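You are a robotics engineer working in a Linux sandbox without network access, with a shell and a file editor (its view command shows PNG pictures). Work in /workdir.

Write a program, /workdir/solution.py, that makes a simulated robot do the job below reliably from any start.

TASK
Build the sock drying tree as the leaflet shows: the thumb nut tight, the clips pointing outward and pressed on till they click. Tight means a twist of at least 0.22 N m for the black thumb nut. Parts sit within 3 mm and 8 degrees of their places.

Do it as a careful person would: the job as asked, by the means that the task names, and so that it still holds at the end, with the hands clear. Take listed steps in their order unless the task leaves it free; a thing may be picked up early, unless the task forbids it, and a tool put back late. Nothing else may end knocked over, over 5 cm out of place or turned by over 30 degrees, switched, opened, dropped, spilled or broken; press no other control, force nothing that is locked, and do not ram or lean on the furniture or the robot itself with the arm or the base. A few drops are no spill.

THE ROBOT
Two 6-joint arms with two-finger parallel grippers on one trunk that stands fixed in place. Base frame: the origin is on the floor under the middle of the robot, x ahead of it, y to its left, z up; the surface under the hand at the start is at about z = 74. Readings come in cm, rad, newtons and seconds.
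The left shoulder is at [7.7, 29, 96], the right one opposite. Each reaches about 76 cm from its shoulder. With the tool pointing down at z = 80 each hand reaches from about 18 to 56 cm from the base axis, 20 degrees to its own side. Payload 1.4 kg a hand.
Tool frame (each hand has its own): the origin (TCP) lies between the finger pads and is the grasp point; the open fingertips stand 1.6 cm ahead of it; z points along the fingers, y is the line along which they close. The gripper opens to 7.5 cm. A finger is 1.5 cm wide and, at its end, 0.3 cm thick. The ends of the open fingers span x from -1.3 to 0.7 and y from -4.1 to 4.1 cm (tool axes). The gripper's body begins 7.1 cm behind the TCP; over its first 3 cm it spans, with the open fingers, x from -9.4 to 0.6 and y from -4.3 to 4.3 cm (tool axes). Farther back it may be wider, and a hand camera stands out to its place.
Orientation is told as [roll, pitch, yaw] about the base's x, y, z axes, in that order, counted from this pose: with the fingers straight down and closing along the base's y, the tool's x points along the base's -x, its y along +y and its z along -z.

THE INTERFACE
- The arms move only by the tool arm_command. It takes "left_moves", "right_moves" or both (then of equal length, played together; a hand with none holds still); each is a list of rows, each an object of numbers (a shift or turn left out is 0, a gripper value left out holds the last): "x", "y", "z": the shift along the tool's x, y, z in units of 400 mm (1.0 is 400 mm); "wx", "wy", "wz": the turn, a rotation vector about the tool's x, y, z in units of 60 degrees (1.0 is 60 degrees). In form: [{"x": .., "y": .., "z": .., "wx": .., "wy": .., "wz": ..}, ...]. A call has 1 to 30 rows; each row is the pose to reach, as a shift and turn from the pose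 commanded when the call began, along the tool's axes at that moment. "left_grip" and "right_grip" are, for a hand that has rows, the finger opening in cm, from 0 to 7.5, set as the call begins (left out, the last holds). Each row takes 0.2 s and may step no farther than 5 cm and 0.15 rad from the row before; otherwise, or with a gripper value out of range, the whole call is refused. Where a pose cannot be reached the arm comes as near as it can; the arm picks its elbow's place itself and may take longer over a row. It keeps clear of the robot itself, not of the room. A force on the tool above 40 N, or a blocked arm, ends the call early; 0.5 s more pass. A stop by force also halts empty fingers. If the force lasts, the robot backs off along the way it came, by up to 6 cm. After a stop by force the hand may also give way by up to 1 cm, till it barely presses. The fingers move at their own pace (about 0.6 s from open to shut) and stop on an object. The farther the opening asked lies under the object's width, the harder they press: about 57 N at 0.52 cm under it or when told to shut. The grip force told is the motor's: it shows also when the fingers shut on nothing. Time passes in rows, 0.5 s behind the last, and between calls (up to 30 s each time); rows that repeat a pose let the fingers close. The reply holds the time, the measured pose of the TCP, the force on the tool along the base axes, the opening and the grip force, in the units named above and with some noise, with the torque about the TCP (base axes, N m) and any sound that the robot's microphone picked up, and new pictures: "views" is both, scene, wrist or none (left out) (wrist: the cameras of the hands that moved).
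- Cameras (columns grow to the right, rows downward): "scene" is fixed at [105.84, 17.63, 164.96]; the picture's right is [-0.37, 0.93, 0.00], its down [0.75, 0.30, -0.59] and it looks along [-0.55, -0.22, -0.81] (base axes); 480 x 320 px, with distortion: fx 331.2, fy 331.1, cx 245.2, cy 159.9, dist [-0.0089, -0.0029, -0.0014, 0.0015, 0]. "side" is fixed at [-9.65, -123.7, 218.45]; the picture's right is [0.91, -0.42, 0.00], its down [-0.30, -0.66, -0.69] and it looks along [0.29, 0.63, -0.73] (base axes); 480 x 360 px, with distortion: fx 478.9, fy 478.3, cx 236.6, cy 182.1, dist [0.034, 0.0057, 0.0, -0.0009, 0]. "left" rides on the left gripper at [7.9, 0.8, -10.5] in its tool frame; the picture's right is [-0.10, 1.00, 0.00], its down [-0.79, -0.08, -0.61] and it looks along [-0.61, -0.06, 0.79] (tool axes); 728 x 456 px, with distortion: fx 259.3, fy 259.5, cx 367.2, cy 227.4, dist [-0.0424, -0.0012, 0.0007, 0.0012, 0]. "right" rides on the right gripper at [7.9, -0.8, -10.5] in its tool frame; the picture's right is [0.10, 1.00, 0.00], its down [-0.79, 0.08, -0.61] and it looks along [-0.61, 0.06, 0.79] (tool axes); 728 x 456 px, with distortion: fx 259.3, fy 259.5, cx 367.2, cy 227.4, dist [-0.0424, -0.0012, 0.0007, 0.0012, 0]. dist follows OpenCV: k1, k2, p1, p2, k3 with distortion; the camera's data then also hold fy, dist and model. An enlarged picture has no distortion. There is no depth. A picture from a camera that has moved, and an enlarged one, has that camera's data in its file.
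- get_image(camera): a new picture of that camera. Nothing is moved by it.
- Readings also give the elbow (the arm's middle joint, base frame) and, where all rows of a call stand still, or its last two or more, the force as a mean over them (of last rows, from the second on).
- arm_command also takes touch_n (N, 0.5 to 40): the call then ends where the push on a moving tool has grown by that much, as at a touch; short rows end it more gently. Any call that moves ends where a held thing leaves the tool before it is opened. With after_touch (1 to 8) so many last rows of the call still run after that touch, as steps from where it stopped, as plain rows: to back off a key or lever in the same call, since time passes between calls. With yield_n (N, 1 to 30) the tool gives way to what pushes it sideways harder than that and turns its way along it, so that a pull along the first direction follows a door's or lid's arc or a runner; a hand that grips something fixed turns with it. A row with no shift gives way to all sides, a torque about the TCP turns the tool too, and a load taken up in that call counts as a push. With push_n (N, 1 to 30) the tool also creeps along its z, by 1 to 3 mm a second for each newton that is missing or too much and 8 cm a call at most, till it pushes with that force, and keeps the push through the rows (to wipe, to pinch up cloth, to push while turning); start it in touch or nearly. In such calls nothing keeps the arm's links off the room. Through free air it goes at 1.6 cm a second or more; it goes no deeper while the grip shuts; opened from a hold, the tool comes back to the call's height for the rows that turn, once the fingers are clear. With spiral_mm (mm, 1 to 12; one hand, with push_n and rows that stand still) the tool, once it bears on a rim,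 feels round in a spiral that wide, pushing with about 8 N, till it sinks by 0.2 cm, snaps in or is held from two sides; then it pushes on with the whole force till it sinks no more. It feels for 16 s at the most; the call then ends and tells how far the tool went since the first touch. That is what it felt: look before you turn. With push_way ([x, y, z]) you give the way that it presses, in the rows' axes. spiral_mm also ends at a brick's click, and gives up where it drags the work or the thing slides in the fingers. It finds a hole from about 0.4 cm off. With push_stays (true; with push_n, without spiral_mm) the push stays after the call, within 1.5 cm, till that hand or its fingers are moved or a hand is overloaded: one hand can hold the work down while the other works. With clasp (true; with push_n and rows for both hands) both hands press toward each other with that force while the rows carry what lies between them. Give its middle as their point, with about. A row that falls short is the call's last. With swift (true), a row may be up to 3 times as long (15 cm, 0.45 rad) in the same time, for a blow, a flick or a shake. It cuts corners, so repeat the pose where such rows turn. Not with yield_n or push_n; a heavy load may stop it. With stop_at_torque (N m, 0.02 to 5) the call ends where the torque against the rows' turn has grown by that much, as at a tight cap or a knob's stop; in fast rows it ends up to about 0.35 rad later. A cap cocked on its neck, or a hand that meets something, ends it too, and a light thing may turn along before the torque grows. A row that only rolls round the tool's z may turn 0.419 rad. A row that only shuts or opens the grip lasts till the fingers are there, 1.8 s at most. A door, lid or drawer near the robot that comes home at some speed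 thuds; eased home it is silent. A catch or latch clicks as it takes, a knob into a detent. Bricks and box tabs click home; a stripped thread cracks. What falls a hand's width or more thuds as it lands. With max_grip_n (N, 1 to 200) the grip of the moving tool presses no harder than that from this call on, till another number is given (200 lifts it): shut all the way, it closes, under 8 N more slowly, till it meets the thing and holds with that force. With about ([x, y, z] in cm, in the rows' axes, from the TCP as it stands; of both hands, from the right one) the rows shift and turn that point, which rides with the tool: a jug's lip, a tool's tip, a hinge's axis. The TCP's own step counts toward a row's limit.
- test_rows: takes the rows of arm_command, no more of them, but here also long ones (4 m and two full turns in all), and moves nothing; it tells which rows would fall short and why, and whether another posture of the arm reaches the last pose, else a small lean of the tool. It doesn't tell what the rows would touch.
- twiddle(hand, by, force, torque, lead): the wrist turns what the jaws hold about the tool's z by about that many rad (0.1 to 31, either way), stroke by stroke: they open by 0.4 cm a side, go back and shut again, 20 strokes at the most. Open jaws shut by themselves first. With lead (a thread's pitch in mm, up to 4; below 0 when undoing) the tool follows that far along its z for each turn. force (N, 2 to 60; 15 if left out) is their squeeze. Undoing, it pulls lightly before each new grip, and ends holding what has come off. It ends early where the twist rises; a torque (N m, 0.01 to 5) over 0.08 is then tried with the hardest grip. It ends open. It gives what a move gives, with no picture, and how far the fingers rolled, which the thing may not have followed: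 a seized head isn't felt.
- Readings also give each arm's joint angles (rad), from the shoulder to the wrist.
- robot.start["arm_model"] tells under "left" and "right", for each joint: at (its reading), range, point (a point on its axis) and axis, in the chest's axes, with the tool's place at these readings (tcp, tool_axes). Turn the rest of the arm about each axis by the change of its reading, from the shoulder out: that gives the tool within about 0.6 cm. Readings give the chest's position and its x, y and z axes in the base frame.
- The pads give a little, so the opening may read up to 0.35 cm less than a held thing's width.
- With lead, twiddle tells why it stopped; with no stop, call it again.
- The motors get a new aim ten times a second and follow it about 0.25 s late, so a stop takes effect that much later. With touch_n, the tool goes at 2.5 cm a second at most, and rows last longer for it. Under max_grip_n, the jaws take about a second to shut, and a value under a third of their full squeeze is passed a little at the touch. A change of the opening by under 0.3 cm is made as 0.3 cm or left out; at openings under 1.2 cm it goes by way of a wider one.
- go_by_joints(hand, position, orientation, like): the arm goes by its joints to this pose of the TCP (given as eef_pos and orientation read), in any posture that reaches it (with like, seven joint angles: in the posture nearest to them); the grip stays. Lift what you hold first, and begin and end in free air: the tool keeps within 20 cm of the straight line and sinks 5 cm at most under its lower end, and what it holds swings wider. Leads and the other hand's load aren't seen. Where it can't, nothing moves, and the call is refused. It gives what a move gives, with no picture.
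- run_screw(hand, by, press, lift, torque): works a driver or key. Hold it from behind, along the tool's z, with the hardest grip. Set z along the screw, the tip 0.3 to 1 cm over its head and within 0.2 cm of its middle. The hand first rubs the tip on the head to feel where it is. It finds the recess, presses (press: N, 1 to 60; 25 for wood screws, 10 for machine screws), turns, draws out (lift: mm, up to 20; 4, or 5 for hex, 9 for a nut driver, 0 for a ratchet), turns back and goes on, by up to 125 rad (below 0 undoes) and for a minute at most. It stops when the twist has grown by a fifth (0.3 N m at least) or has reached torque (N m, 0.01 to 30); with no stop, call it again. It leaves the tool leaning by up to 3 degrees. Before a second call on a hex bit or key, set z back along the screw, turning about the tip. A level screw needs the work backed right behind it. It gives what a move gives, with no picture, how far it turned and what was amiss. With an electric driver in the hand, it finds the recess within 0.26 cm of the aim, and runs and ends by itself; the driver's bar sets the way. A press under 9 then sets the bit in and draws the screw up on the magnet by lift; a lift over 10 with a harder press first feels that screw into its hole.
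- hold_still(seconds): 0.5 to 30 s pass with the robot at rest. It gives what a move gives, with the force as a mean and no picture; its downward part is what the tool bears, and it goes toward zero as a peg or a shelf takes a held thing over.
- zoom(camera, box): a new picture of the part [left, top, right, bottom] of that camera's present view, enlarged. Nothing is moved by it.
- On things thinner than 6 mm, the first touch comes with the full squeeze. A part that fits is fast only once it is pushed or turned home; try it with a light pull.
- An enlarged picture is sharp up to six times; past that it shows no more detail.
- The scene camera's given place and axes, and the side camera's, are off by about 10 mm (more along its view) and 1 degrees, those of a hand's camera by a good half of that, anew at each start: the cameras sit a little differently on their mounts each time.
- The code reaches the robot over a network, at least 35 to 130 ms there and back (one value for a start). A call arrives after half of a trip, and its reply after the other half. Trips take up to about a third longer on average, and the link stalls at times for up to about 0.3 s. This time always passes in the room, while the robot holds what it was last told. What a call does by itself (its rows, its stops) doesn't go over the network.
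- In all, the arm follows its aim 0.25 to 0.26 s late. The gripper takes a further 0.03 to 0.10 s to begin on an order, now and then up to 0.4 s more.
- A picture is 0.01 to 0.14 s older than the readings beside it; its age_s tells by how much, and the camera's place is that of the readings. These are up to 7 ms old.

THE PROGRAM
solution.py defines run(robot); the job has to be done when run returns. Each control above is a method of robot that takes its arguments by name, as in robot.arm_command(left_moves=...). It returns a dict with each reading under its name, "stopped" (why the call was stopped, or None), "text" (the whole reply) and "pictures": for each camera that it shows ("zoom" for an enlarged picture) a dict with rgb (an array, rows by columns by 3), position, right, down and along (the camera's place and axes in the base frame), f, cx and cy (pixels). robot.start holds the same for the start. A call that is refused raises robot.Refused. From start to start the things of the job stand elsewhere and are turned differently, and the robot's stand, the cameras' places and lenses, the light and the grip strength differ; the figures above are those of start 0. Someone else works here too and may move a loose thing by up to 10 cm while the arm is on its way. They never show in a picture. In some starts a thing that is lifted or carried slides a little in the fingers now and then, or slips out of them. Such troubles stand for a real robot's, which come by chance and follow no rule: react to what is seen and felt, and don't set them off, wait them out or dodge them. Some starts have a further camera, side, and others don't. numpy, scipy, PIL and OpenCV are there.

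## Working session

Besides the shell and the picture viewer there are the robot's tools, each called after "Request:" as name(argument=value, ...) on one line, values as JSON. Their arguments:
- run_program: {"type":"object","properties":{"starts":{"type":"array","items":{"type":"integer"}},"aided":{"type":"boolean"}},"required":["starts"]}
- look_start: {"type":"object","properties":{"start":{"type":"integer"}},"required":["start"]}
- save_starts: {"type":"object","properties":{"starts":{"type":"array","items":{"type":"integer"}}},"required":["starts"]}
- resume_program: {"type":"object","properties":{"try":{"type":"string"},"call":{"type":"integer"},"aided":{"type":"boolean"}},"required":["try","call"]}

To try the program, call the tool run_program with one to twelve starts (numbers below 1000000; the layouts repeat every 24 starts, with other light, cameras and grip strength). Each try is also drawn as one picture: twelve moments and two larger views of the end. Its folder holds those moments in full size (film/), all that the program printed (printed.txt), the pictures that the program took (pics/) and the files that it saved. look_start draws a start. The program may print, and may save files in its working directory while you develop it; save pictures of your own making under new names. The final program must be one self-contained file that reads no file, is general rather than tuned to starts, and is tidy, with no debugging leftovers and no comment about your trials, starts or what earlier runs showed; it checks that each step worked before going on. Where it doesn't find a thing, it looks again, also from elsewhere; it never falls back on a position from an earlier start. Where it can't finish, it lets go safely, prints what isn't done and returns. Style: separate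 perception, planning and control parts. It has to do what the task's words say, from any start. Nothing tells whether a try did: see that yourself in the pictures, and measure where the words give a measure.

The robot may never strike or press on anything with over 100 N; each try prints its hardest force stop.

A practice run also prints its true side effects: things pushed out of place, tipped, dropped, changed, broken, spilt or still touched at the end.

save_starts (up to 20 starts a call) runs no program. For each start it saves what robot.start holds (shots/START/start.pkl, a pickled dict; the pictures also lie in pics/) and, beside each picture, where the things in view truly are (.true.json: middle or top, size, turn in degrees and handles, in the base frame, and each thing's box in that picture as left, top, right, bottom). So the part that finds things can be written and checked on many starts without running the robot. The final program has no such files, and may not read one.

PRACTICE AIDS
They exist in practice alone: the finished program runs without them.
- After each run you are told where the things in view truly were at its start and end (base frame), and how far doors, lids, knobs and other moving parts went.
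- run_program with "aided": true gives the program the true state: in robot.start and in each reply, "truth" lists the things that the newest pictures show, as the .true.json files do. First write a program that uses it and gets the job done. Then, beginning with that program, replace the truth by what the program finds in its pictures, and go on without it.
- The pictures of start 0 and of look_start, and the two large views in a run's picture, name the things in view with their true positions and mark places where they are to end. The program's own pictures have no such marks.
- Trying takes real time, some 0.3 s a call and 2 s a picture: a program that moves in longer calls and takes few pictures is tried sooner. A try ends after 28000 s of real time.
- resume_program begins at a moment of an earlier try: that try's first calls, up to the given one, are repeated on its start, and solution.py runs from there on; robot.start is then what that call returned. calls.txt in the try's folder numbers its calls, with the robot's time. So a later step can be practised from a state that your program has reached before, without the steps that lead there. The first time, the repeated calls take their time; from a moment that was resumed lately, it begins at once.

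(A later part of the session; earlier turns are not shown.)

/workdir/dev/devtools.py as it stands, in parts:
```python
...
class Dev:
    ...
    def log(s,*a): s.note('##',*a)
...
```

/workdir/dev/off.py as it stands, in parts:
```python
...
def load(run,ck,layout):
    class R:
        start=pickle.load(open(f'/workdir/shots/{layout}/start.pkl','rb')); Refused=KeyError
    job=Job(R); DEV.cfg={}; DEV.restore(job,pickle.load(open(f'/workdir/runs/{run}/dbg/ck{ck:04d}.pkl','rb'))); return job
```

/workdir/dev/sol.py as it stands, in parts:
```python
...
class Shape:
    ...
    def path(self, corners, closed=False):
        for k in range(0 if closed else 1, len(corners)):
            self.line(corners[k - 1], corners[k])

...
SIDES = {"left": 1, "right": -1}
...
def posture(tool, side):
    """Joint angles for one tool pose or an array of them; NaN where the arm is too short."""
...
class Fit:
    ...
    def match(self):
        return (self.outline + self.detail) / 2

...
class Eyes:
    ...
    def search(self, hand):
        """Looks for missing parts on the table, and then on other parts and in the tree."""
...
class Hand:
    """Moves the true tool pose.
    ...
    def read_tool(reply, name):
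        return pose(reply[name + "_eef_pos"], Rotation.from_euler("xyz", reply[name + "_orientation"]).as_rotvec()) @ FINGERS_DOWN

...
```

```bash
cd /workdir && cat dev/off.py | head -30; ls runs/032_start105 runs/031_start9; python3 - <<'E'
import json,glob,pickle
for s in (9,5,3):
    d=json.load(open(glob.glob(f'/workdir/shots/{s}/pics/*scene*.true.json')[0]))
    L=d if isinstance(d,list) else d.get('things',d)
    print(s,[(t.get('name','')[:6],t.get('middle')) for t in L if 'clip' in t.get('name','')])
    st=pickle.load(open(f'/workdir/shots/{s}/start.pkl','rb')); print(st['chest position'],st['chest axes'])
E
grep "## cal\|## thing stand" runs/032_start105/dbg/log.txt runs/031_start9/dbg/log.txt | cut -c1-220;  grep "## thing clip" runs/031_start9/dbg/log.txt | head -6
```

```text
import sys,pickle; sys.path.insert(0,'/workdir/dev')
from sol import *
def load(run,ck,layout):
    class R:
        start=pickle.load(open(f'/workdir/shots/{layout}/start.pkl','rb')); Refused=KeyError
    job=Job(R); DEV.cfg={}; DEV.restore(job,pickle.load(open(f'/workdir/runs/{run}/dbg/ck{ck:04d}.pkl','rb'))); return job
runs/031_start9:
calls.txt
dbg
film
film.png
pics
printed.txt
solution.py

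runs/032_start105:
calls.txt
dbg
film
film.png
pics
printed.txt
solution.py
9 [('orange', None), ('orange', None), ('orange', None), ('orange', None), ('orange', None), ('orange', None)]
[-0.01, -0.0, 96.02] [[1.0, -0.0002, 0.0], [0.0002, 1.0, 0.0], [0.0, 0.0, 1.0]]
5 [('orange', None), ('orange', None), ('orange', None), ('orange', None), ('orange', None), ('orange', None)]
[-0.03, -0.0, 96.0] [[1.0, -0.0002, 0.0], [0.0002, 1.0, 0.0], [0.0, 0.0, 1.0]]
3 [('orange', None), ('orange', None), ('orange', None), ('orange', None), ('orange', None), ('orange', None)]
[-0.0, -0.01, 96.0] [[1.0, -0.0002, 0.0], [0.0002, 1.0, 0.0], [0.0, 0.0, 1.0]]
runs/032_start105/dbg/log.txt:  89 ## thing stand [ 41.83 -10.05  73.98] yaw 0.1 tilt 0.0 2 
runs/032_start105/dbg/log.txt:  89 ## cal left [-1.84 -0.95 -0.47 -2.47 -2.38  1.89  0.    0.06  0.05  0.4   0.51  0.  ] mount [ 0.62 -0.62  0.28  0.27  0.11  0.1 ] bias [ 0.14 -0.57 -2.29  3.14  0.18  0.98]
runs/032_start105/dbg/log.txt:  89 ## cal right [-1.42  0.15  0.11  4.3  -1.87 -0.7   0.   -0.    0.05  1.1   0.23  0.  ] mount [ 0.01  0.11 -0.58 -0.16 -0.35  0.42] bias [-0.67 -2.13  2.44 -0.42  0.89 -1.23]
runs/032_start105/dbg/log.txt:1110 ## thing stand [35.34 -3.77 74.31] yaw 16.9 tilt 0.0 20 mounted
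runs/032_start105/dbg/log.txt:1110 ## cal left [-2.59 -1.25  0.17 -2.61 -2.37  1.62  0.    0.08  0.    0.5   0.83  0.  ] mount [ 0.64 -0.64  0.23  0.16  0.13  0.06] bias [ 0.19 -2.7   0.33 -0.62 -0.79  1.91]
runs/032_start105/dbg/log.txt:1110 ## cal right [-2.65 -0.51  0.02  4.76 -1.6  -1.39  0.    0.04  0.19  0.89  1.07  0.  ] mount [ 0.08  0.1  -0.55 -0.22 -0.68  0.39] bias [-0.73  1.14 -0.96 -4.96  1.77  0.17]
runs/031_start9/dbg/log.txt:  86 ## thing stand [ 41.92 -10.34  73.94] yaw 0.2 tilt 0.1 2 
runs/031_start9/dbg/log.txt:  86 ## cal left [-2.14 -0.42 -0.97 -2.3  -2.24  1.69  0.    0.04  0.06  0.28  0.41  0.  ] mount [-0.36  0.19 -0.34  0.49 -0.32 -0.4 ] bias [-0.55  0.6  -0.26  0.77 -0.26 -0.91]
runs/031_start9/dbg/log.txt:  86 ## cal right [-1.67  0.63 -0.03  4.47 -1.95 -0.68  0.   -0.04  0.05  1.22  0.25  0.  ] mount [-0.38 -0.31  1.04  0.31  0.1   0.26] bias [-0.32  0.91 -1.62  2.88 -0.41  2.13]
runs/031_start9/dbg/log.txt: 605 ## thing stand [35.92 -2.39 74.  ] yaw 0.9 tilt 0.0 1 mounted
runs/031_start9/dbg/log.txt: 605 ## cal left [-2.41 -0.82 -0.01 -2.5  -2.32  1.47  0.    0.06 -0.04  0.54  0.65  0.  ] mount [-0.33  0.17 -0.39  0.38 -0.4  -0.44] bias [ 1.22  0.17  0.65 -1.77  0.03 -0.81]
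runs/031_start9/dbg/log.txt: 605 ## cal right [-2.29  0.12  0.35  4.54 -1.74 -1.17  0.    0.01  0.05  0.95  0.88  0.  ] mount [-0.34 -0.31  1.    0.33  0.03  0.28] bias [ 0.16 -1.49  1.52 -0.34 -1.4   3.44]
  86 ## thing clip [ 31.13 -44.42  74.  ] yaw 111.7 tilt 0.0 3 
  86 ## thing clip [ 40.98 -23.89  74.  ] yaw -102.4 tilt 0.0 2 
  86 ## thing clip [ 43.93 -34.88  73.99] yaw 73.7 tilt 0.0 2 
  86 ## thing clip [ 58.33 -43.69  73.99] yaw -11.6 tilt 0.0 2 
  86 ## thing clip [ 52.96 -24.74  74.  ] yaw 133.9 tilt 0.0 2 
  86 ## thing clip [ 19.24 -44.24  74.  ] yaw -71.9 tilt 0.0 2 
```

```bash
cd /workdir && cat > dev/steep.py <<'E'
import re,glob,numpy as np,pickle,os,sys
np.set_printoptions(precision=1,suppress=True)
R=[]
for f in sorted(glob.glob('/workdir/runs/0[23]*/dbg/log.txt')):
    L=open(f).read().splitlines()
    for i,l in enumerate(L):
        m=re.match(r'\s*(\d+) ## grasp (\w+).* (left|right) .*pitch ([\d.]+)',l)
        if m and float(m[4])>=24 and m[2]!='stand':
            k=None; last=None
            for j in range(i+1,min(i+30,len(L))):
                if 'gripped' in L[j] or 'TROUBLE' in L[j]: break
                a=re.match(r'\s*\d+ fit (\d+)',L[j]); k=int(a[1]) if a else k
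                if ' settle ' in L[j]: last=j
            p=f.replace('log.txt',f'f{k or 0:03d}.pkl')
            if last and os.path.exists(p):
                T=pickle.load(open(p,'rb'))['blockers'][0][1]
                g=lambda key:np.array(re.search(key+r' \[([^\]]*)\]',L[last-1])[1].split(),float)
                R.append((round(-np.degrees(np.arcsin(T[2,0]))),f[14:26],m[1],m[2],m[3],g('ease [lr]'),re.search(r'\[[^\]]*\]',L[last])[0],g(' F'),(g(' T')*100).round()))
for r in sorted(R,key=lambda r:r[0]): print(*r)
E
python3 dev/steep.py | cut -c1-150; python3 - <<'E'
import sys,pickle; sys.path.insert(0,'/workdir/dev')
from sol import *
for s in (0,3,5,9):
    st=pickle.load(open(f'/workdir/shots/{s}/start.pkl','rb'))
    for n in SIDES: print(s,n,(posture(Hand.read_tool(st,n),SIDES[n])).round(3).tolist(),st[n+'_joint angles'])
E
```

```text
-45 032_start105 1092 clip right [ 19.3 -46.5  77.2] [ -1.56   2.32 -13.59] [ 1.1 -2.4  8. ] [-90. -14.   6.]
-37 031_start3/d 160 clip left [20.8  7.  76.8] [-0.9   1.15 -8.11] [ 2.2 -0.6 13.6] [ 110. -101.  -20.]
-35 024_start3/d 124 clip left [20.6  7.1 75.8] [0.42 0.39 0.98] [-0.6 -0.2 -0.6] [0. 0. 0.]
-35 028_start4/d 489 arm left [19.9 27.7 76.5] [ 4.32 -2.86 -6.06] [-0.9 -0.1  3.5] [-8.  5. -2.]
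-34 032_start99/ 148 clip left [20.6  7.1 76. ] [ 0.47  0.76 -0.86] [-1.  -0.4  0.1] [-1.  2.  2.]
-30 024_start9/d 908 clip right [ 19.3 -46.   76. ] [0.28 0.1  0.08] [ 0.1 -0.9  1.1] [ 0. -4.  0.]
-30 028_start21/ 493 clamp left [20.7 31.5 76.4] [-0.46 -0.09  0.27] [-0.5  0.2 -0.3] [0. 2. 3.]
-30 028_start4/d 1077 clip right [ 21.4 -19.4  75.9] [-0.93 -0.14  0.21] [-0.8 -0.7  0.7] [-2.  1.  3.]
-19 029_start13/ 1440 arm right [48.5 -8.8 76.3] [-1.87  0.06 -2.2 ] [ 0.1 -0.5  2.2] [-5.  2.  0.]
-18 030_start13/ 2031 thumb right [ 35.2 -28.7  76.4] [ 0.48 -0.63  1.15] [-0.2  0.5  0. ] [ 2.  1. -3.]
-3 031_start1/d 182 arm left [41.8 21.5 76.5] [-0.27  0.07  0.32] [0.7 0.7 0.2] [ 4.  2. -1.]
-3 031_start5/d 612 clip right [42.5 -5.4 78.4] [-0.48 -0.62 -1.16] [-0.9 -0.3  0.5] [1. 0. 3.]
-2 031_start1/d 265 arm left [46.1 21.3 76.2] [-0.   -0.98 -0.92] [-2.1  0.3  0.9] [-1. -3.  3.]
-2 031_start1/d 442 arm left [35.9 44.5 76.3] [0.51 0.44 0.99] [-1.4 -0.3  0.1] [ 1. -3.  3.]
-2 031_start3/d 282 clip right [ 47.5 -29.4  76.3] [ 0.24 -0.2   0.92] [1.3 0.5 0.1] [-2. -1. -3.]
-2 031_start9/d 272 arm left [30.  35.5 76.3] [-0.45  0.04  0.13] [ 0.   0.4 -0.3] [-2. -2.  3.]
-2 031_start9/d 375 clip right [ 44.9 -39.5  76.3] [-0.61  0.33 -1.11] [-0.7 -0.3 -0.1] [ 1. -3.  4.]
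-2 031_start9/d 472 arm left [29.4 12.9 76.9] [ 0.19 -0.21  1.12] [ 0.9 -0.2 -0.5] [ 0. -3.  2.]
-2 032_start105 522 arm left [39.  21.6 76.3] [0.07 0.13 0.27] [0.  0.  1.1] [ 2. -1. -1.]
-1 029_start13/ 373 arm left [38.9 40.2 76.2] [ 0.87 -0.28  0.47] [-1.2 -0.7  0.8] [-1.  2. -2.]
-1 029_start13/ 466 arm left [39.1 46.  76.1] [0.03 0.56 1.87] [ 0.2 -0.7  0.5] [4. 0. 2.]
-1 029_start13/ 513 arm left [39.1 46.2 76.2] [-0.14  0.41  0.75] [ 0.5 -0.5  1. ] [ 0. -1.  1.]
-1 029_start13/ 538 arm left [39.1 46.2 76.3] [-0.17  0.12 -0.8 ] [-0.6 -1.4  0.2] [ 5. -1. -2.]
-1 029_start13/ 672 arm left [38.9 46.6 76.1] [ 0.33 -0.67  1.03] [-0.1  0.2 -0.3] [ 0. -2.  0.]
-1 029_start13/ 697 arm left [39.  46.7 76.1] [-0.86 -0.71  0.97] [ 0.4 -1.2  0. ] [0. 2. 1.]
-1 029_start13/ 722 arm left [39.  46.2 76. ] [0.63 0.56 2.11] [ 1.   0.2 -0.9] [0. 0. 2.]
-1 029_start13/ 770 arm left [38.9 46.  76.2] [1.11 0.99 0.82] [-1.3 -0.4 -0.6] [ 1.  0. -2.]
-1 029_start13/ 796 arm left [39.  46.1 76.4] [-0.01  0.21 -1.4 ] [ 1.  -0.3  0.2] [1. 0. 2.]
-1 029_start13/ 844 arm left [39.1 46.3 76.2] [0.02 0.07 0.59] [ 0.4 -0.4  0. ] [ 0.  0. -1.]
-1 029_start13/ 867 arm left [39.  46.  76.1] [0.73 0.32 1.45] [ 0.  -0.3  0.1] [ 3. -1. -2.]
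-1 029_start13/ 908 arm left [39.1 46.2 76.2] [-0.07  0.07  0.45] [ 0.1 -0.3 -0.2] [2. 1. 1.]
-1 029_start13/ 933 arm left [39.2 46.1 76.2] [-0.82  0.59  0.75] [-0.9  0.   0.4] [-1.  1.  0.]
-1 029_start13/ 957 arm left [39.  46.  76.3] [ 0.32 -0.25 -0.31] [-0.7 -0.7  0.2] [ 2. -2. -3.]
-1 029_start13/ 980 arm left [39.2 46.1 76.2] [0.26 0.33 0.85] [ 0.4 -0.2  0.2] [ 1. -2. -3.]
-1 029_start13/ 1003 arm left [38.9 46.3 76.3] [-0.06  0.26 -0.83] [-1.5 -0.7  0. ] [ 1.  0. -6.]
-1 029_start13/ 1047 arm left [39.  46.1 76.3] [ 0.98 -0.03 -0.09] [ 0.   0.1 -0.5] [-1.  0.  1.]
-1 029_start13/ 1093 arm left [39.  46.1 76.2] [ 0.21 -0.16 -0.09] [-0.5 -0.6  0.1] [1. 0. 3.]
-1 029_start13/ 1119 arm left [39.1 46.3 76.2] [ 0.19 -0.28  0.72] [-0.1  0.2  1.6] [-2.  1.  1.]
-1 029_start13/ 1142 arm left [39.  46.3 76.3] [ 0.    0.45 -0.9 ] [ 0.  -0.2  0.4] [ 2. -3.  3.]
-1 029_start13/ 1181 arm left [39.1 46.2 76.1] [-0.12 -0.64  0.87] [0.3 0.4 0.1] [ 0.  4. -1.]
-1 029_start13/ 1204 arm left [38.9 46.4 76.2] [1.56 0.41 0.54] [-0.5 -0.1 -0.9] [ 2.  2. -2.]
-1 029_start13/ 1253 arm left [39.  46.2 76.3] [-0.21  0.68 -0.99] [-1.2  0.8 -0.4] [-1. -2.  0.]
-1 029_start13/ 1298 arm left [39.  46.2 76.2] [-0.46  0.34  0.71] [ 0.6  0.2 -0.8] [1. 0. 2.]
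-1 029_start13/ 1323 arm left [39.1 46.2 76.2] [-0.    0.9   0.16] [ 0.1 -0.1  0.5] [-1.  0.  1.]
-1 031_start1/d 242 arm left [44.3 20.9 76.1] [-0.11  0.14  0.54] [ 0.  -0.3 -0.5] [-2.  4. -2.]
-1 031_start1/d 400 arm left [31.4 38.4 76.4] [-0.01  0.26  0.11] [ 0.  -0.3 -0.3] [-3.  0.  0.]
-1 031_start11/ 355 arm left [35.6 23.8 76.2] [ 0.48 -0.23  0.63] [-0.8  0.2 -0.5] [-2.  1.  6.]
-1 031_start11/ 379 arm left [36.8 25.  76.3] [-0.2  -0.26 -0.13] [ 0.7 -0.2 -0.2] [ 1.  3. -1.]
-1 031_start3/d 336 arm left [49.6 41.2 76.2] [1.07 0.02 0.9 ] [-0.9  0.4  0. ] [-2. -1. -2.]
-1 031_start3/d 490 arm left [29.7 44.7 76.3] [-0.08  0.33 -0.3 ] [-0.5 -0.9 -0.7] [2. 1. 1.]
-1 031_start5/d 202 arm right [ 39.2 -56.1  76.3] [0.32 0.42 1.73] [-0.8 -0.4 -0.5] [-2.  2.  1.]
-1 031_start5/d 303 arm right [ 40.1 -59.3  76.4] [-0.67 -0.92  0.29] [-2.2  1.4  0.7] [ 0. -5. -4.]
-1 031_start5/d 326 arm right [ 40.  -59.4  76.5] [-0.41 -0.41  0.43] [ 0.8 -1.1  0.6] [-1.  0.  1.]
-1 031_start5/d 350 arm right [ 39.9 -59.5  76.4] [-0.56 -0.13  0.78] [ 0.5 -0.3  0.6] [ 3. -1. -2.]
-1 031_start5/d 409 arm right [ 35.2 -60.4  76.5] [ 0.95 -0.46  0.47] [ 0.6 -0.3 -0.4] [-2.  0.  0.]
-1 031_start7/d 212 arm left [44.8 21.5 76.3] [ 0.16 -0.41  1.18] [0.2 0.1 0.5] [ 0.  2. -1.]
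-1 031_start7/d 302 arm left [48.4 25.4 76.5] [-0.12 -0.37 -1.73] [-0.2  0.2  0.4] [0. 2. 2.]
-1 031_start7/d 326 arm left [48.5 20.3 76.4] [ 1.06 -0.53 -0.08] [-0.5  0.9  0.3] [ 1.  3. -4.]
-1 031_start9/d 209 arm left [44.9 30.6 76.5] [-0.55  0.24 -1.63] [-1.1  0.   0.1] [-4. -1.  0.]
-1 031_start9/d 295 arm left [29.9 35.3 76.1] [0.2  0.04 1.44] [-0.6  0.5 -0.3] [-3.  3.  1.]
-1 031_start9/d 321 arm left [32.7 36.6 76.3] [ 0.24  0.16 -0.29] [ 0.  -0.3  0. ] [ 2. -4.  0.]
0 029_start13/ 399 arm left [39.  43.1 76.3] [ 0.31  0.18 -0.05] [ 0.1 -0.2  0.3] [ 0. -1.  2.]
0 029_start13/ 421 arm left [39.1 42.8 76.2] [-0.4  -0.2  -0.14] [-0.4  0.4 -0.1] [-4.  0. -2.]
0 029_start13/ 444 arm left [39.  43.5 76.2] [0.37 0.11 0.02] [-0.3 -0.8  0. ] [ 2. -3.  0.]
0 029_start13/ 489 arm left [39.1 46.1 76.3] [-0.14  0.59 -0.37] [-0.5 -0.4  0.5] [-3.  0.  0.]
0 029_start13/ 560 arm left [39.1 46.  76.1] [ 0.33 -0.22  1.8 ] [ 1.2 -0.3 -1. ] [ 0. -2.  1.]
0 029_start13/ 585 arm left [39.  46.3 76.2] [ 0.68  0.94 -0.08] [-1.   0.   0.4] [ 1. -2. -1.]
0 029_start13/ 625 arm left [39.1 46.1 76.2] [0.65 0.55 0.53] [-0.1 -0.7  0.4] [-1.  2.  3.]
0 029_start13/ 649 arm left [39.  46.  76.1] [0.28 0.47 1.62] [ 0.3  0.8 -0.1] [-2. -3. -1.]
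0 029_start13/ 747 arm left [38.9 45.1 76.2] [0.27 0.17 0.42] [0.5 0.7 0.2] [1. 1. 1.]
0 029_start13/ 821 arm left [38.9 45.9 76.2] [-0.11 -0.13  0.16] [-1.5  0.   0.5] [ 2. -2. -2.]
0 029_start13/ 1025 arm left [39.1 46.  76.3] [-0.63 -0.53 -0.88] [-0.1 -0.9 -0.1] [ 2.  2. -1.]
0 029_start13/ 1071 arm left [39.1 46.1 76.3] [ 0.07  0.42 -0.76] [-0.7 -0.1  0.3] [-1. -2. -2.]
0 029_start13/ 1229 arm left [39.1 46.4 76.1] [-0.07 -0.03  1.46] [ 0.5  0.1 -0.7] [-4.  1.  2.]
0 029_start13/ 1275 arm left [38.9 45.9 76.1] [-0.36 -0.28  1.38] [ 1.1 -0.1 -1.3] [ 1. -3. -1.]
0 029_start13/ 1346 arm left [39.2 46.1 76.5] [-1.67 -0.96 -2.32] [ 0.7  0.4 -0.2] [ 1.  3. -3.]
0 029_start13/ 1467 arm right [ 57.1 -29.7  76.3] [-1.64 -0.13 -1.42] [ 1.5 -0.4  0.5] [-1.  3.  2.]
0 029_start13/ 1562 arm right [ 57.7 -29.7  76. ] [-0.13 -0.09  1.43] [-1.3  0.8 -0.6] [1. 1. 0.]
0 029_start13/ 1585 arm right [ 58.  -29.9  75.7] [0.83 0.87 3.65] [-1.6 -0.6 -0.3] [-1.  1. -1.]
0 031_start11/ 314 arm left [36.2 24.6 76.2] [-0.78 -0.13 -0.49] [ 1.1  0.  -0.1] [-2.  1. -4.]
0 031_start11/ 495 clip right [ 52.1 -41.8  76.8] [ 0.2   0.32 -0.08] [-1.7  0.2 -0.8] [-1.  0.  0.]
0 031_start3/d 227 arm left [51.5 41.7 76.4] [-0.9  -0.4  -0.27] [1.4 0.8 0.3] [0. 4. 0.]
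0 031_start5/d 228 arm right [ 36.8 -59.9  76.5] [ 0.21 -0.18 -0.01] [-0.3  0.1  0.1] [ 4. -1.  0.]
0 031_start5/d 253 arm right [ 36.9 -60.   76.4] [ 0.08  0.8  -0.43] [ 0.2 -0.6  0. ] [4. 0. 0.]
0 031_start5/d 278 arm right [ 37.  -59.8  76.4] [-0.42 -0.62  0.98] [ 1.4 -1.4 -0.3] [-3. -1.  3.]
0 031_start5/d 434 arm right [ 37.5 -60.3  76.8] [-1.42  2.18 -3.65] [ 0.7 -0.6 -0.4] [2. 3. 2.]
0 031_start7/d 275 arm left [47.9 23.5 76.4] [-0.05 -0.11  0.27] [-0.3  0.2 -0.6] [1. 1. 2.]
0 031_start7/d 478 arm left [36.1 47.7 76.4] [ 0.69 -0.09  0.55] [-0.8 -0.2 -0.3] [ 4.  0. -2.]
0 032_start105 497 arm left [36.9 16.1 76.3] [-0.51 -0.03 -0.97] [-0.1  0.2  0.4] [1. 0. 1.]
1 029_start13/ 1493 arm right [ 57.7 -30.1  76.2] [-0.48  0.35 -0.53] [-0.3  0.5  0.2] [ 2. -1.  2.]
1 029_start13/ 1517 arm right [ 57.9 -29.7  76. ] [-0.26 -0.53  1.1 ] [-0.7  0.8 -0.2] [0. 3. 1.]
1 029_start13/ 1540 arm right [ 57.8 -29.7  76.2] [ 0.08  0.24 -0.66] [-2.1 -0.5  0.3] [-2. -1.  0.]
1 029_start13/ 1657 arm right [ 58.1 -29.6  76.2] [ 0.57 -0.07 -0.78] [0.6 0.1 0.2] [ 1.  1. -1.]
1 030_start13/ 1722 arm left [53.4 40.3 76.2] [0.75 0.41 0.55] [-0.5 -0.1  0. ] [-4. -1. -2.]
2 029_start13/ 1688 arm right [ 57.7 -29.7  76.2] [-0.05  0.5  -0.83] [ 0.9 -0.2 -0.1] [1. 0. 4.]
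9 029_start13/ 1632 clip left [37.7  2.9 89. ] [-0.09 -0.11  0.47] [ 0.1 -0.5 -0.3] [ 1. -2. -1.]
11 029_start13/ 351 arm left [35.8 30.4 77.2] [-0.81  0.05 -1.46] [-1.3  0.  -1.3] [ 7. -3. -1.]
11 030_start13/ 1747 arm left [53.9 45.9 76.2] [ 0.37 -0.19  1.86] [-1.9 -0.1  0.2] [-1. -1. -2.]
11 030_start13/ 1770 arm left [54.  45.9 76.4] [-0.32 -0.39  0.07] [ 0.   1.  -0.2] [-2. -1.  0.]
20 031_start7/d 433 clip right [ 59.2 -35.9  76.7] [ 0.8  -0.14  0.18] [-3.3  0.2  0.2] [ 0. -7.  1.]
24 030_start13/ 2721 clip left [46.5 24.  76.1] [-0.8   0.04 -1.6 ] [ 0.  -0.8  1.1] [-1. -2.  0.]
25 028_start14/ 986 clip right [ 61.4 -18.   76. ] [-0.24  0.35 -0.28] [-2.4 -1.1  0. ] [ 0.  0. -2.]
25 028_start16/ 433 arm left [57.7 15.5 75.8] [ 0.9  -0.73  2.37] [-1.1  0.3 -0.5] [ 4.  1. -1.]
25 028_start19/ 986 clip right [ 61.6 -19.3  75.8] [0.05 0.64 1.68] [ 0.7 -0.6  1. ] [1. 3. 1.]
25 028_start4/d 148 clip right [56.  -4.1 76. ] [ 0.02 -0.17 -0.01] [-0.1  0.2  1.7] [ 0. -2.  1.]
25 030_start13/ 2636 clip right [ 61.1 -14.3  75.8] [-0.04  0.32  1.91] [3.4 0.3 1.9] [0. 0. 1.]
25 030_start13/ 2878 clip left [39.5 26.8 76. ] [-0.    0.44 -0.75] [0.1 0.  0.2] [ 0. -4.  2.]
25 030_start13/ 3032 clip left [46.3 24.1 75.8] [ 0.7  -0.25  1.31] [-0.1  0.1 -0.5] [-1.  2. -3.]
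25 031_start5/d 474 hub left [41.5 23.9 78. ] [-0.22  0.33 -0.6 ] [-1.  -0.2  0.3] [ 2. -3.  4.]
25 032_start101 839 arm left [52.8  4.  75.9] [ 0.53 -0.37  1.88] [0.7 0.1 0.4] [1. 5. 1.]
25 032_start116 482 thumb right [ 57.5 -53.1  76.2] [-0.36 -0.42  0.96] [ 1.5 -0.4  0.2] [1. 0. 1.]
25 032_start96/ 861 clip right [ 61.8 -42.2  76. ] [-0.15 -0.05 -0.65] [-1.7  0.4  0.8] [1. 2. 0.]
25 032_start96/ 960 clip left [46.7 23.9 76. ] [-0.16  0.03 -0.31] [ 0.2 -0.4  0.6] [ 1. -2. -3.]
25 032_start97/ 386 arm right [56.2 -9.4 76.1] [0.61 0.38 0.36] [-2.3 -0.3 -0.2] [ 0. -4.  0.]
25 032_start99/ 466 arm left [59.  29.9 75.9] [ 0.32 -0.62  1.39] [-1.3  0.  -0.2] [ 1. -4. -4.]
26 028_start13/ 967 clip right [ 61.  -14.3  76. ] [1.85 0.99 0.3 ] [ 1.1  0.2 -0.1] [-3.  5. -1.]
26 032_start102 934 clip right [ 63.9 -25.4  76.2] [-0.57 -0.05 -1.7 ] [-1.7 -0.4 -0.2] [-2.  1. -1.]
27 031_start5/d 496 hub left [56.4  3.1 78.8] [-0.09  0.28 -1.4 ] [-3.2  1.5  0.7] [ 1. -4.  3.]
29 031_start5/d 139 arm right [60.1 -4.  76. ] [-0.22  1.13 -0.52] [-2.3 -0.9  0.5] [-1. -2. -1.]
30 024_start9/d 424 arm left [57.  10.7 75.9] [ 0.78 -0.14  1.35] [-1.1  0.8  0.2] [ 0. -3.  3.]
30 028_start15/ 569 clamp left [65.8 28.1 76.4] [0.24 0.95 0.37] [-0.8 -0.7  0.9] [ 6.  3. -1.]
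30 028_start19/ 198 drip right [ 55.7 -65.   76.8] [-0.04  0.03  1.7 ] [0.1 0.  0.4] [ 2.  1. -3.]
30 028_start19/ 1022 clip right [ 61.1 -43.4  75.9] [ 1.04 -1.34  0.12] [-0.5 -0.2  1.1] [0. 4. 2.]
30 032_start101 975 arm right [ 62.7 -23.9  76.1] [-0.11  0.79 -1.22] [-0.4  1.3  0.2] [-2.  0.  1.]
30 032_start102 440 arm left [61.6 34.6 75.9] [ 0.02 -0.24  1.05] [-2.4 -0.6  0.7] [ 0. -4. -1.]
31 032_start101 922 arm right [59.7 -5.1 76.2] [-0.03  0.09 -2.11] [-0.3  0.1  0.5] [ 0.  3. -1.]
34 028_start15/ 155 arm left [62.3  9.8 75.9] [-0.51  0.55  0.36] [ 0.6 -0.8  1.2] [-2. -2. -3.]
35 028_start13/ 167 drip right [ 66.  -44.6  76.9] [ 0.65  0.5  -0.4 ] [ 2.1 -0.3 -0.1] [-3.  3. -5.]
35 028_start19/ 458 arm right [61.4 -5.2 75.8] [-0.02  0.12  1.  ] [-1.4 -0.9 -0.2] [ 0. -2. -4.]
35 028_start19/ 510 clamp left [64.3 10.5 76.5] [-0.31  0.6  -1.22] [ 1.8  0.3 -0.3] [-1. -1.  0.]
35 028_start23/ 148 clip right [ 61.3 -10.4  75.9] [ 0.63 -0.41 -0.24] [-0.3  0.1 -0.6] [-4.  2. -3.]
35 028_start4/d 395 arm left [67.3 26.9 76. ] [ 0.61  0.76 -0.77] [-0.9  0.2 -0.3] [-1. -2.  2.]
35 028_start8/d 442 arm left [55.   2.3 75.8] [ 0.22 -0.34  1.58] [ 1.7 -0.5  0.1] [0. 2. 0.]
35 032_start96/ 135 clip right [ 63.1 -14.8  76. ] [ 0.14 -0.27 -1.2 ] [0.8 0.5 0.2] [ 1.  0. -1.]
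35 032_start96/ 427 arm left [62.6 17.1 75.8] [ 0.46 -0.29  0.84] [-0.5 -0.3 -0.4] [0. 2. 1.]
36 024_start5/d 579 arm left [64.4 16.1 76. ] [-0.64  0.74 -1.22] [ 0.5  0.3 -0.7] [1. 1. 0.]
36 028_start14/ 436 arm left [65.9 26.1 76.4] [-1.92 -0.32 -4.7 ] [-3.2 -0.4  0.2] [ 1. -1. -2.]
36 028_start14/ 486 arm left [67.8 35.4 76.1] [-0.19 -0.71 -1.31] [1.5 0.5 0.4] [ 2.  1. -1.]
36 028_start14/ 1048 clip right [ 66.2 -25.8  75.9] [-0.47  0.75 -0.06] [ 0.5  0.3 -0.4] [0. 0. 0.]
36 028_start15/ 1083 clip right [ 66.3 -35.8  75.9] [ 1.24 -0.12  0.44] [-3.   0.4  1.2] [ 0. -3.  0.]
36 028_start16/ 466 clamp left [64.2 12.3 76.5] [-0.07 -0.85 -1.56] [-0.2  0.6  0.1] [1. 5. 3.]
36 028_start4/d 420 arm left [64.5 26.3 75.6] [1.57 0.26 3.07] [-2.6  0.3  0. ] [ 0. -3.  1.]
36 032_start101 868 arm left [64.4 15.8 75.8] [ 1.21 -0.07  2.21] [ 1.4 -0.4  1.5] [ 1.  0. -3.]
36 032_start96/ 381 arm left [65.8 39.  75.8] [0.31 0.28 1.11] [ 0.9  0.4 -0.3] [ 2.  0. -1.]
40 028_start15/ 1019 clip right [ 65.9 -21.2  75.8] [-0.34  0.79  0.9 ] [ 0.8 -0.7 -0.2] [ 3. -1.  3.]
40 028_start16/ 982 clip right [ 66.7 -17.1  75.9] [ 0.33  0.43 -0.48] [ 2.  -0.3 -0.1] [-3.  3.  1.]
41 024_start5/d 627 arm right [61.5 -2.2 75.8] [-0.38 -0.05  0.4 ] [ 0.   0.6 -0.2] [ 1.  3. -2.]
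41 028_start22/ 173 arm right [59.8  3.6 76. ] [-1.01 -0.07 -1.1 ] [ 2.6  1.2 -0.4] [-2.  3.  0.]
45 024_start10/ 1091 clip right [ 64.5 -50.4  75.7] [0.43 0.58 1.28] [0.7 0.3 0.7] [1. 1. 0.]
45 024_start11/ 961 clip right [ 70.3 -31.6  75.8] [-0.19  0.72  0.73] [ 1.2 -0.3 -0.4] [ 1. -6. -3.]
45 028_start13/ 501 thumb right [ 72.6 -27.1  75.9] [0.03 0.53 1.69] [-4.9 -0.1  1.4] [0. 3. 0.]
45 028_start14/ 190 drip right [ 69.5 -43.7  76.5] [ 0.53 -0.11  2.71] [ 2.2  0.6 -0.4] [-1.  1.  0.]
45 028_start18/ 129 arm right [58.6  3.  76.2] [-2.55 -0.71 -3.78] [ 0.  -1.1  3.5] [-3.  3.  6.]
45 029_start13/ 1362 thumb right [ 72.5 -27.1  75.9] [-0.02  0.46  2.09] [ 1.4  0.7 -0.4] [-2.  0. -3.]
45 032_start103 926 clip right [ 68.2 -25.9  75.7] [0.15 0.72 1.49] [ 2.8 -1.5  0.4] [2. 4. 4.]
45 032_start106 925 clip right [ 64.5 -50.1  75.8] [ 0.13 -0.34 -0.12] [-3.4  1.4 -0.1] [ 2. -1. -2.]
45 032_start116 401 arm left [69.1 24.8 76. ] [ 0.21  0.22 -1.19] [ 1.9 -1.  -0.1] [ 3. -2. -3.]
46 028_start13/ 414 arm left [71.6 32.2 75.7] [ 0.06 -0.45  1.38] [-2.3  1.4  0.4] [ 1.  1. -1.]
46 030_start13/ 1880 arm left [71.5 32.4 75.9] [-0.53 -0.99 -0.71] [-2.5  0.   0.5] [-1. -4. -2.]
50 032_start107 948 clip right [ 71.2 -32.   75.7] [-0.88  0.39  1.11] [ 0.6 -0.3  1.6] [-2. -1. -6.]
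50 032_start97/ 416 arm left [71.6 31.  75.9] [-0.12  0.41 -1.79] [-0.7  0.5  0.2] [-1.  2.  3.]
51 032_start116 1026 clip right [ 74.1 -34.2  75.7] [0.62 0.31 0.62] [-5.3  1.4  1.2] [0. 2. 2.]
0 left [-0.542, 0.268, 1.583, 1.287, -0.008, -0.538] [0.541, 0.269, 0.0, 1.581, 1.288, 1.562, 0.539]
0 right [-0.56, 0.106, 1.56, 1.469, -0.01, -0.555] [-0.56, 0.106, 0.0, 1.56, 1.47, 1.58, -0.555]
3 left [0.489, 0.091, 1.796, 1.249, 0.012, 0.482] [-0.49, 0.091, 0.0, 1.796, 1.248, 1.583, -0.482]
3 right [0.34, 0.318, 1.515, 1.302, 0.009, 0.34] [0.34, 0.319, 0.0, 1.513, 1.304, 1.562, 0.34]
5 left [0.254, 0.125, 1.769, 1.252, 0.009, 0.252] [-0.253, 0.126, 0.0, 1.77, 1.253, 1.58, -0.251]
5 right [0.089, -0.016, 1.909, 1.248, 0.007, 0.089] [0.089, -0.017, 0.0, 1.909, 1.248, 1.564, 0.089]
9 left [-0.581, 0.337, 1.488, 1.322, -0.007, -0.576] [0.581, 0.337, 0.0, 1.489, 1.323, 1.566, 0.576]
9 right [0.508, 0.218, 1.648, 1.272, 0.007, 0.51] [0.508, 0.218, 0.0, 1.648, 1.272, 1.564, 0.51]
```

View /workdir/runs/032_start105/film.png

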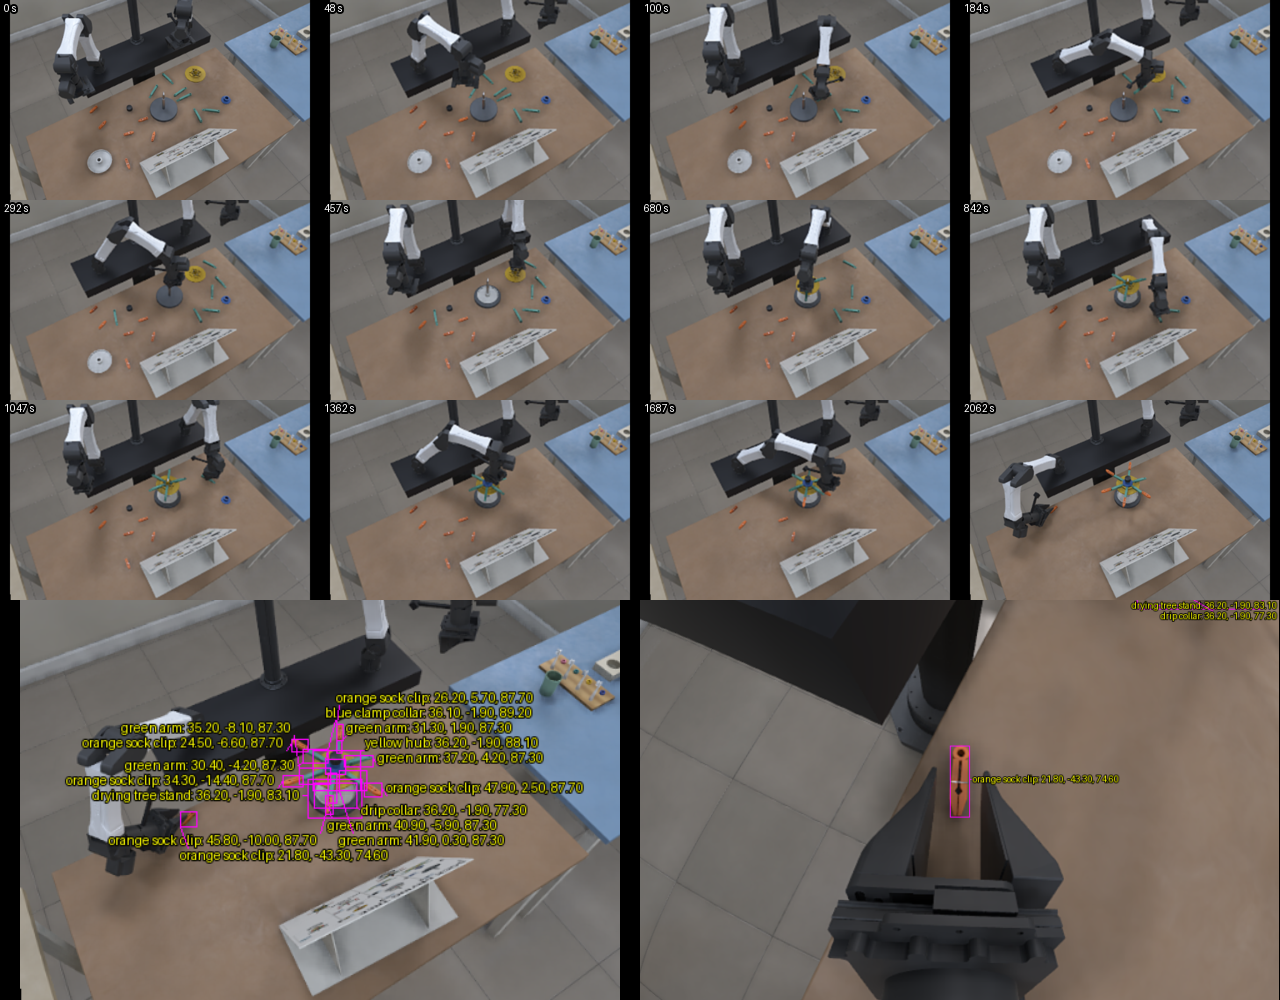

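```bash
cd /workdir && head -c 500 shots/9/pics/*scene*.true.json; echo; ls runs/032_start105/pics | head -8; ls runs/032_start105/pics | wc -l; cat runs/032_start105/pics/$(ls runs/032_start105/pics | grep json | sed -n 8p) | head -c 600; echo; grep " fit " runs/032_start105/dbg/log.txt | head -5 | cut -c1-120; ls dev; df -h /workdir | tail -1
```

```text
{"time_s": 0.0, "things": [{"name": "drying tree stand", "centre": [42.7, -8.5, 83.1], "size": [16.0, 16.0, 18.2], "yaw": 87.0, "tilt": 0, "foot_top_z": [74.0, 92.2], "box": [222, 110, 267, 165]}, {"name": "drip collar", "centre": [52.3, -52.4, 75.5], "size": [12.3, 12.3, 3.0], "yaw": 113.0, "tilt": 0, "foot_top_z": [74.0, 77.0], "box": [134, 225, 178, 268]}, {"name": "yellow hub", "centre": [30.5, 22.3, 76.1], "size": [13.2, 13.2, 4.2], "yaw": 122.0, "tilt": 0, "foot_top_z": [74.0, 78.2], "box"
000_left.json
000_left.png
000_right.json
000_right.png
000_scene.json
000_scene.png
000_side.json
000_side.png
816
{"position": [16.1, 21.49, 108.44], "right": [0.0071, 1.0, -0.006], "down": [0.7934, -0.002, 0.6087], "along": [0.6086, -0.0091, -0.7934], "f": 681.8, "cx": 818.5, "cy": 171.0, "age_s": 0.071}
   5 fit 1 fingers OK seen 20.6 out 1.00 det 1.00 col 1.00 at [24.41 22.12 98.15] yaw -48.0 tilt 179.6 d [5.58 7.23 3.46
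   7 fit 2 fingers OK seen 20.9 out 0.99 det 0.99 col 0.93 at [23.86 21.42 97.82] yaw 34.8 tilt 179.3 d [0.01 0.07 0.14]
   9 fit 4 new stand OK seen 66.8 out 0.99 det 0.95 col 1.00 at [41.9  -6.13 70.81] yaw 0.1 tilt 4.2 d [ 25.22 -23.84 -3
  10 fit 5 new hub OK seen 144.9 out 0.95 det 0.95 col 1.00 at [31.27 22.19 74.24] yaw 2.9 tilt 0.3 d [0.67 0.53 2.45] [
  11 fit 6 new drip collar BAD seen 85.0 out 0.46 det 0.45 col 0.69 at [ 53.13 -53.83  73.87] yaw -0.5 tilt 0.1 d [-0.39
__pycache__
cfg.py
cmp.py
devtools.py
ed.py
err.pkl
ev.py
exp.py
fake.py
fake_extra.py
fit0.py
fitstat.py
hubfit.pkl
kin0.py
lib0.py
mont.py
mount.pkl
off.py
old
pmodels.py
refit.py
resume.pkl
sc.py
scen1.py
scen2.py
scen_lib.py
show.py
sol.py
steep.py
t_beam.py
t_err.py
t_err2.py
t_err3.py
t_fing.py
t_grip.py
t_hub.py
t_k.py
t_map.py
t_parts.py
t_stand.py
t_tri.py
x_fric.py
x_rub.py
/dev/vda        252G   13G   69G  16% /
```

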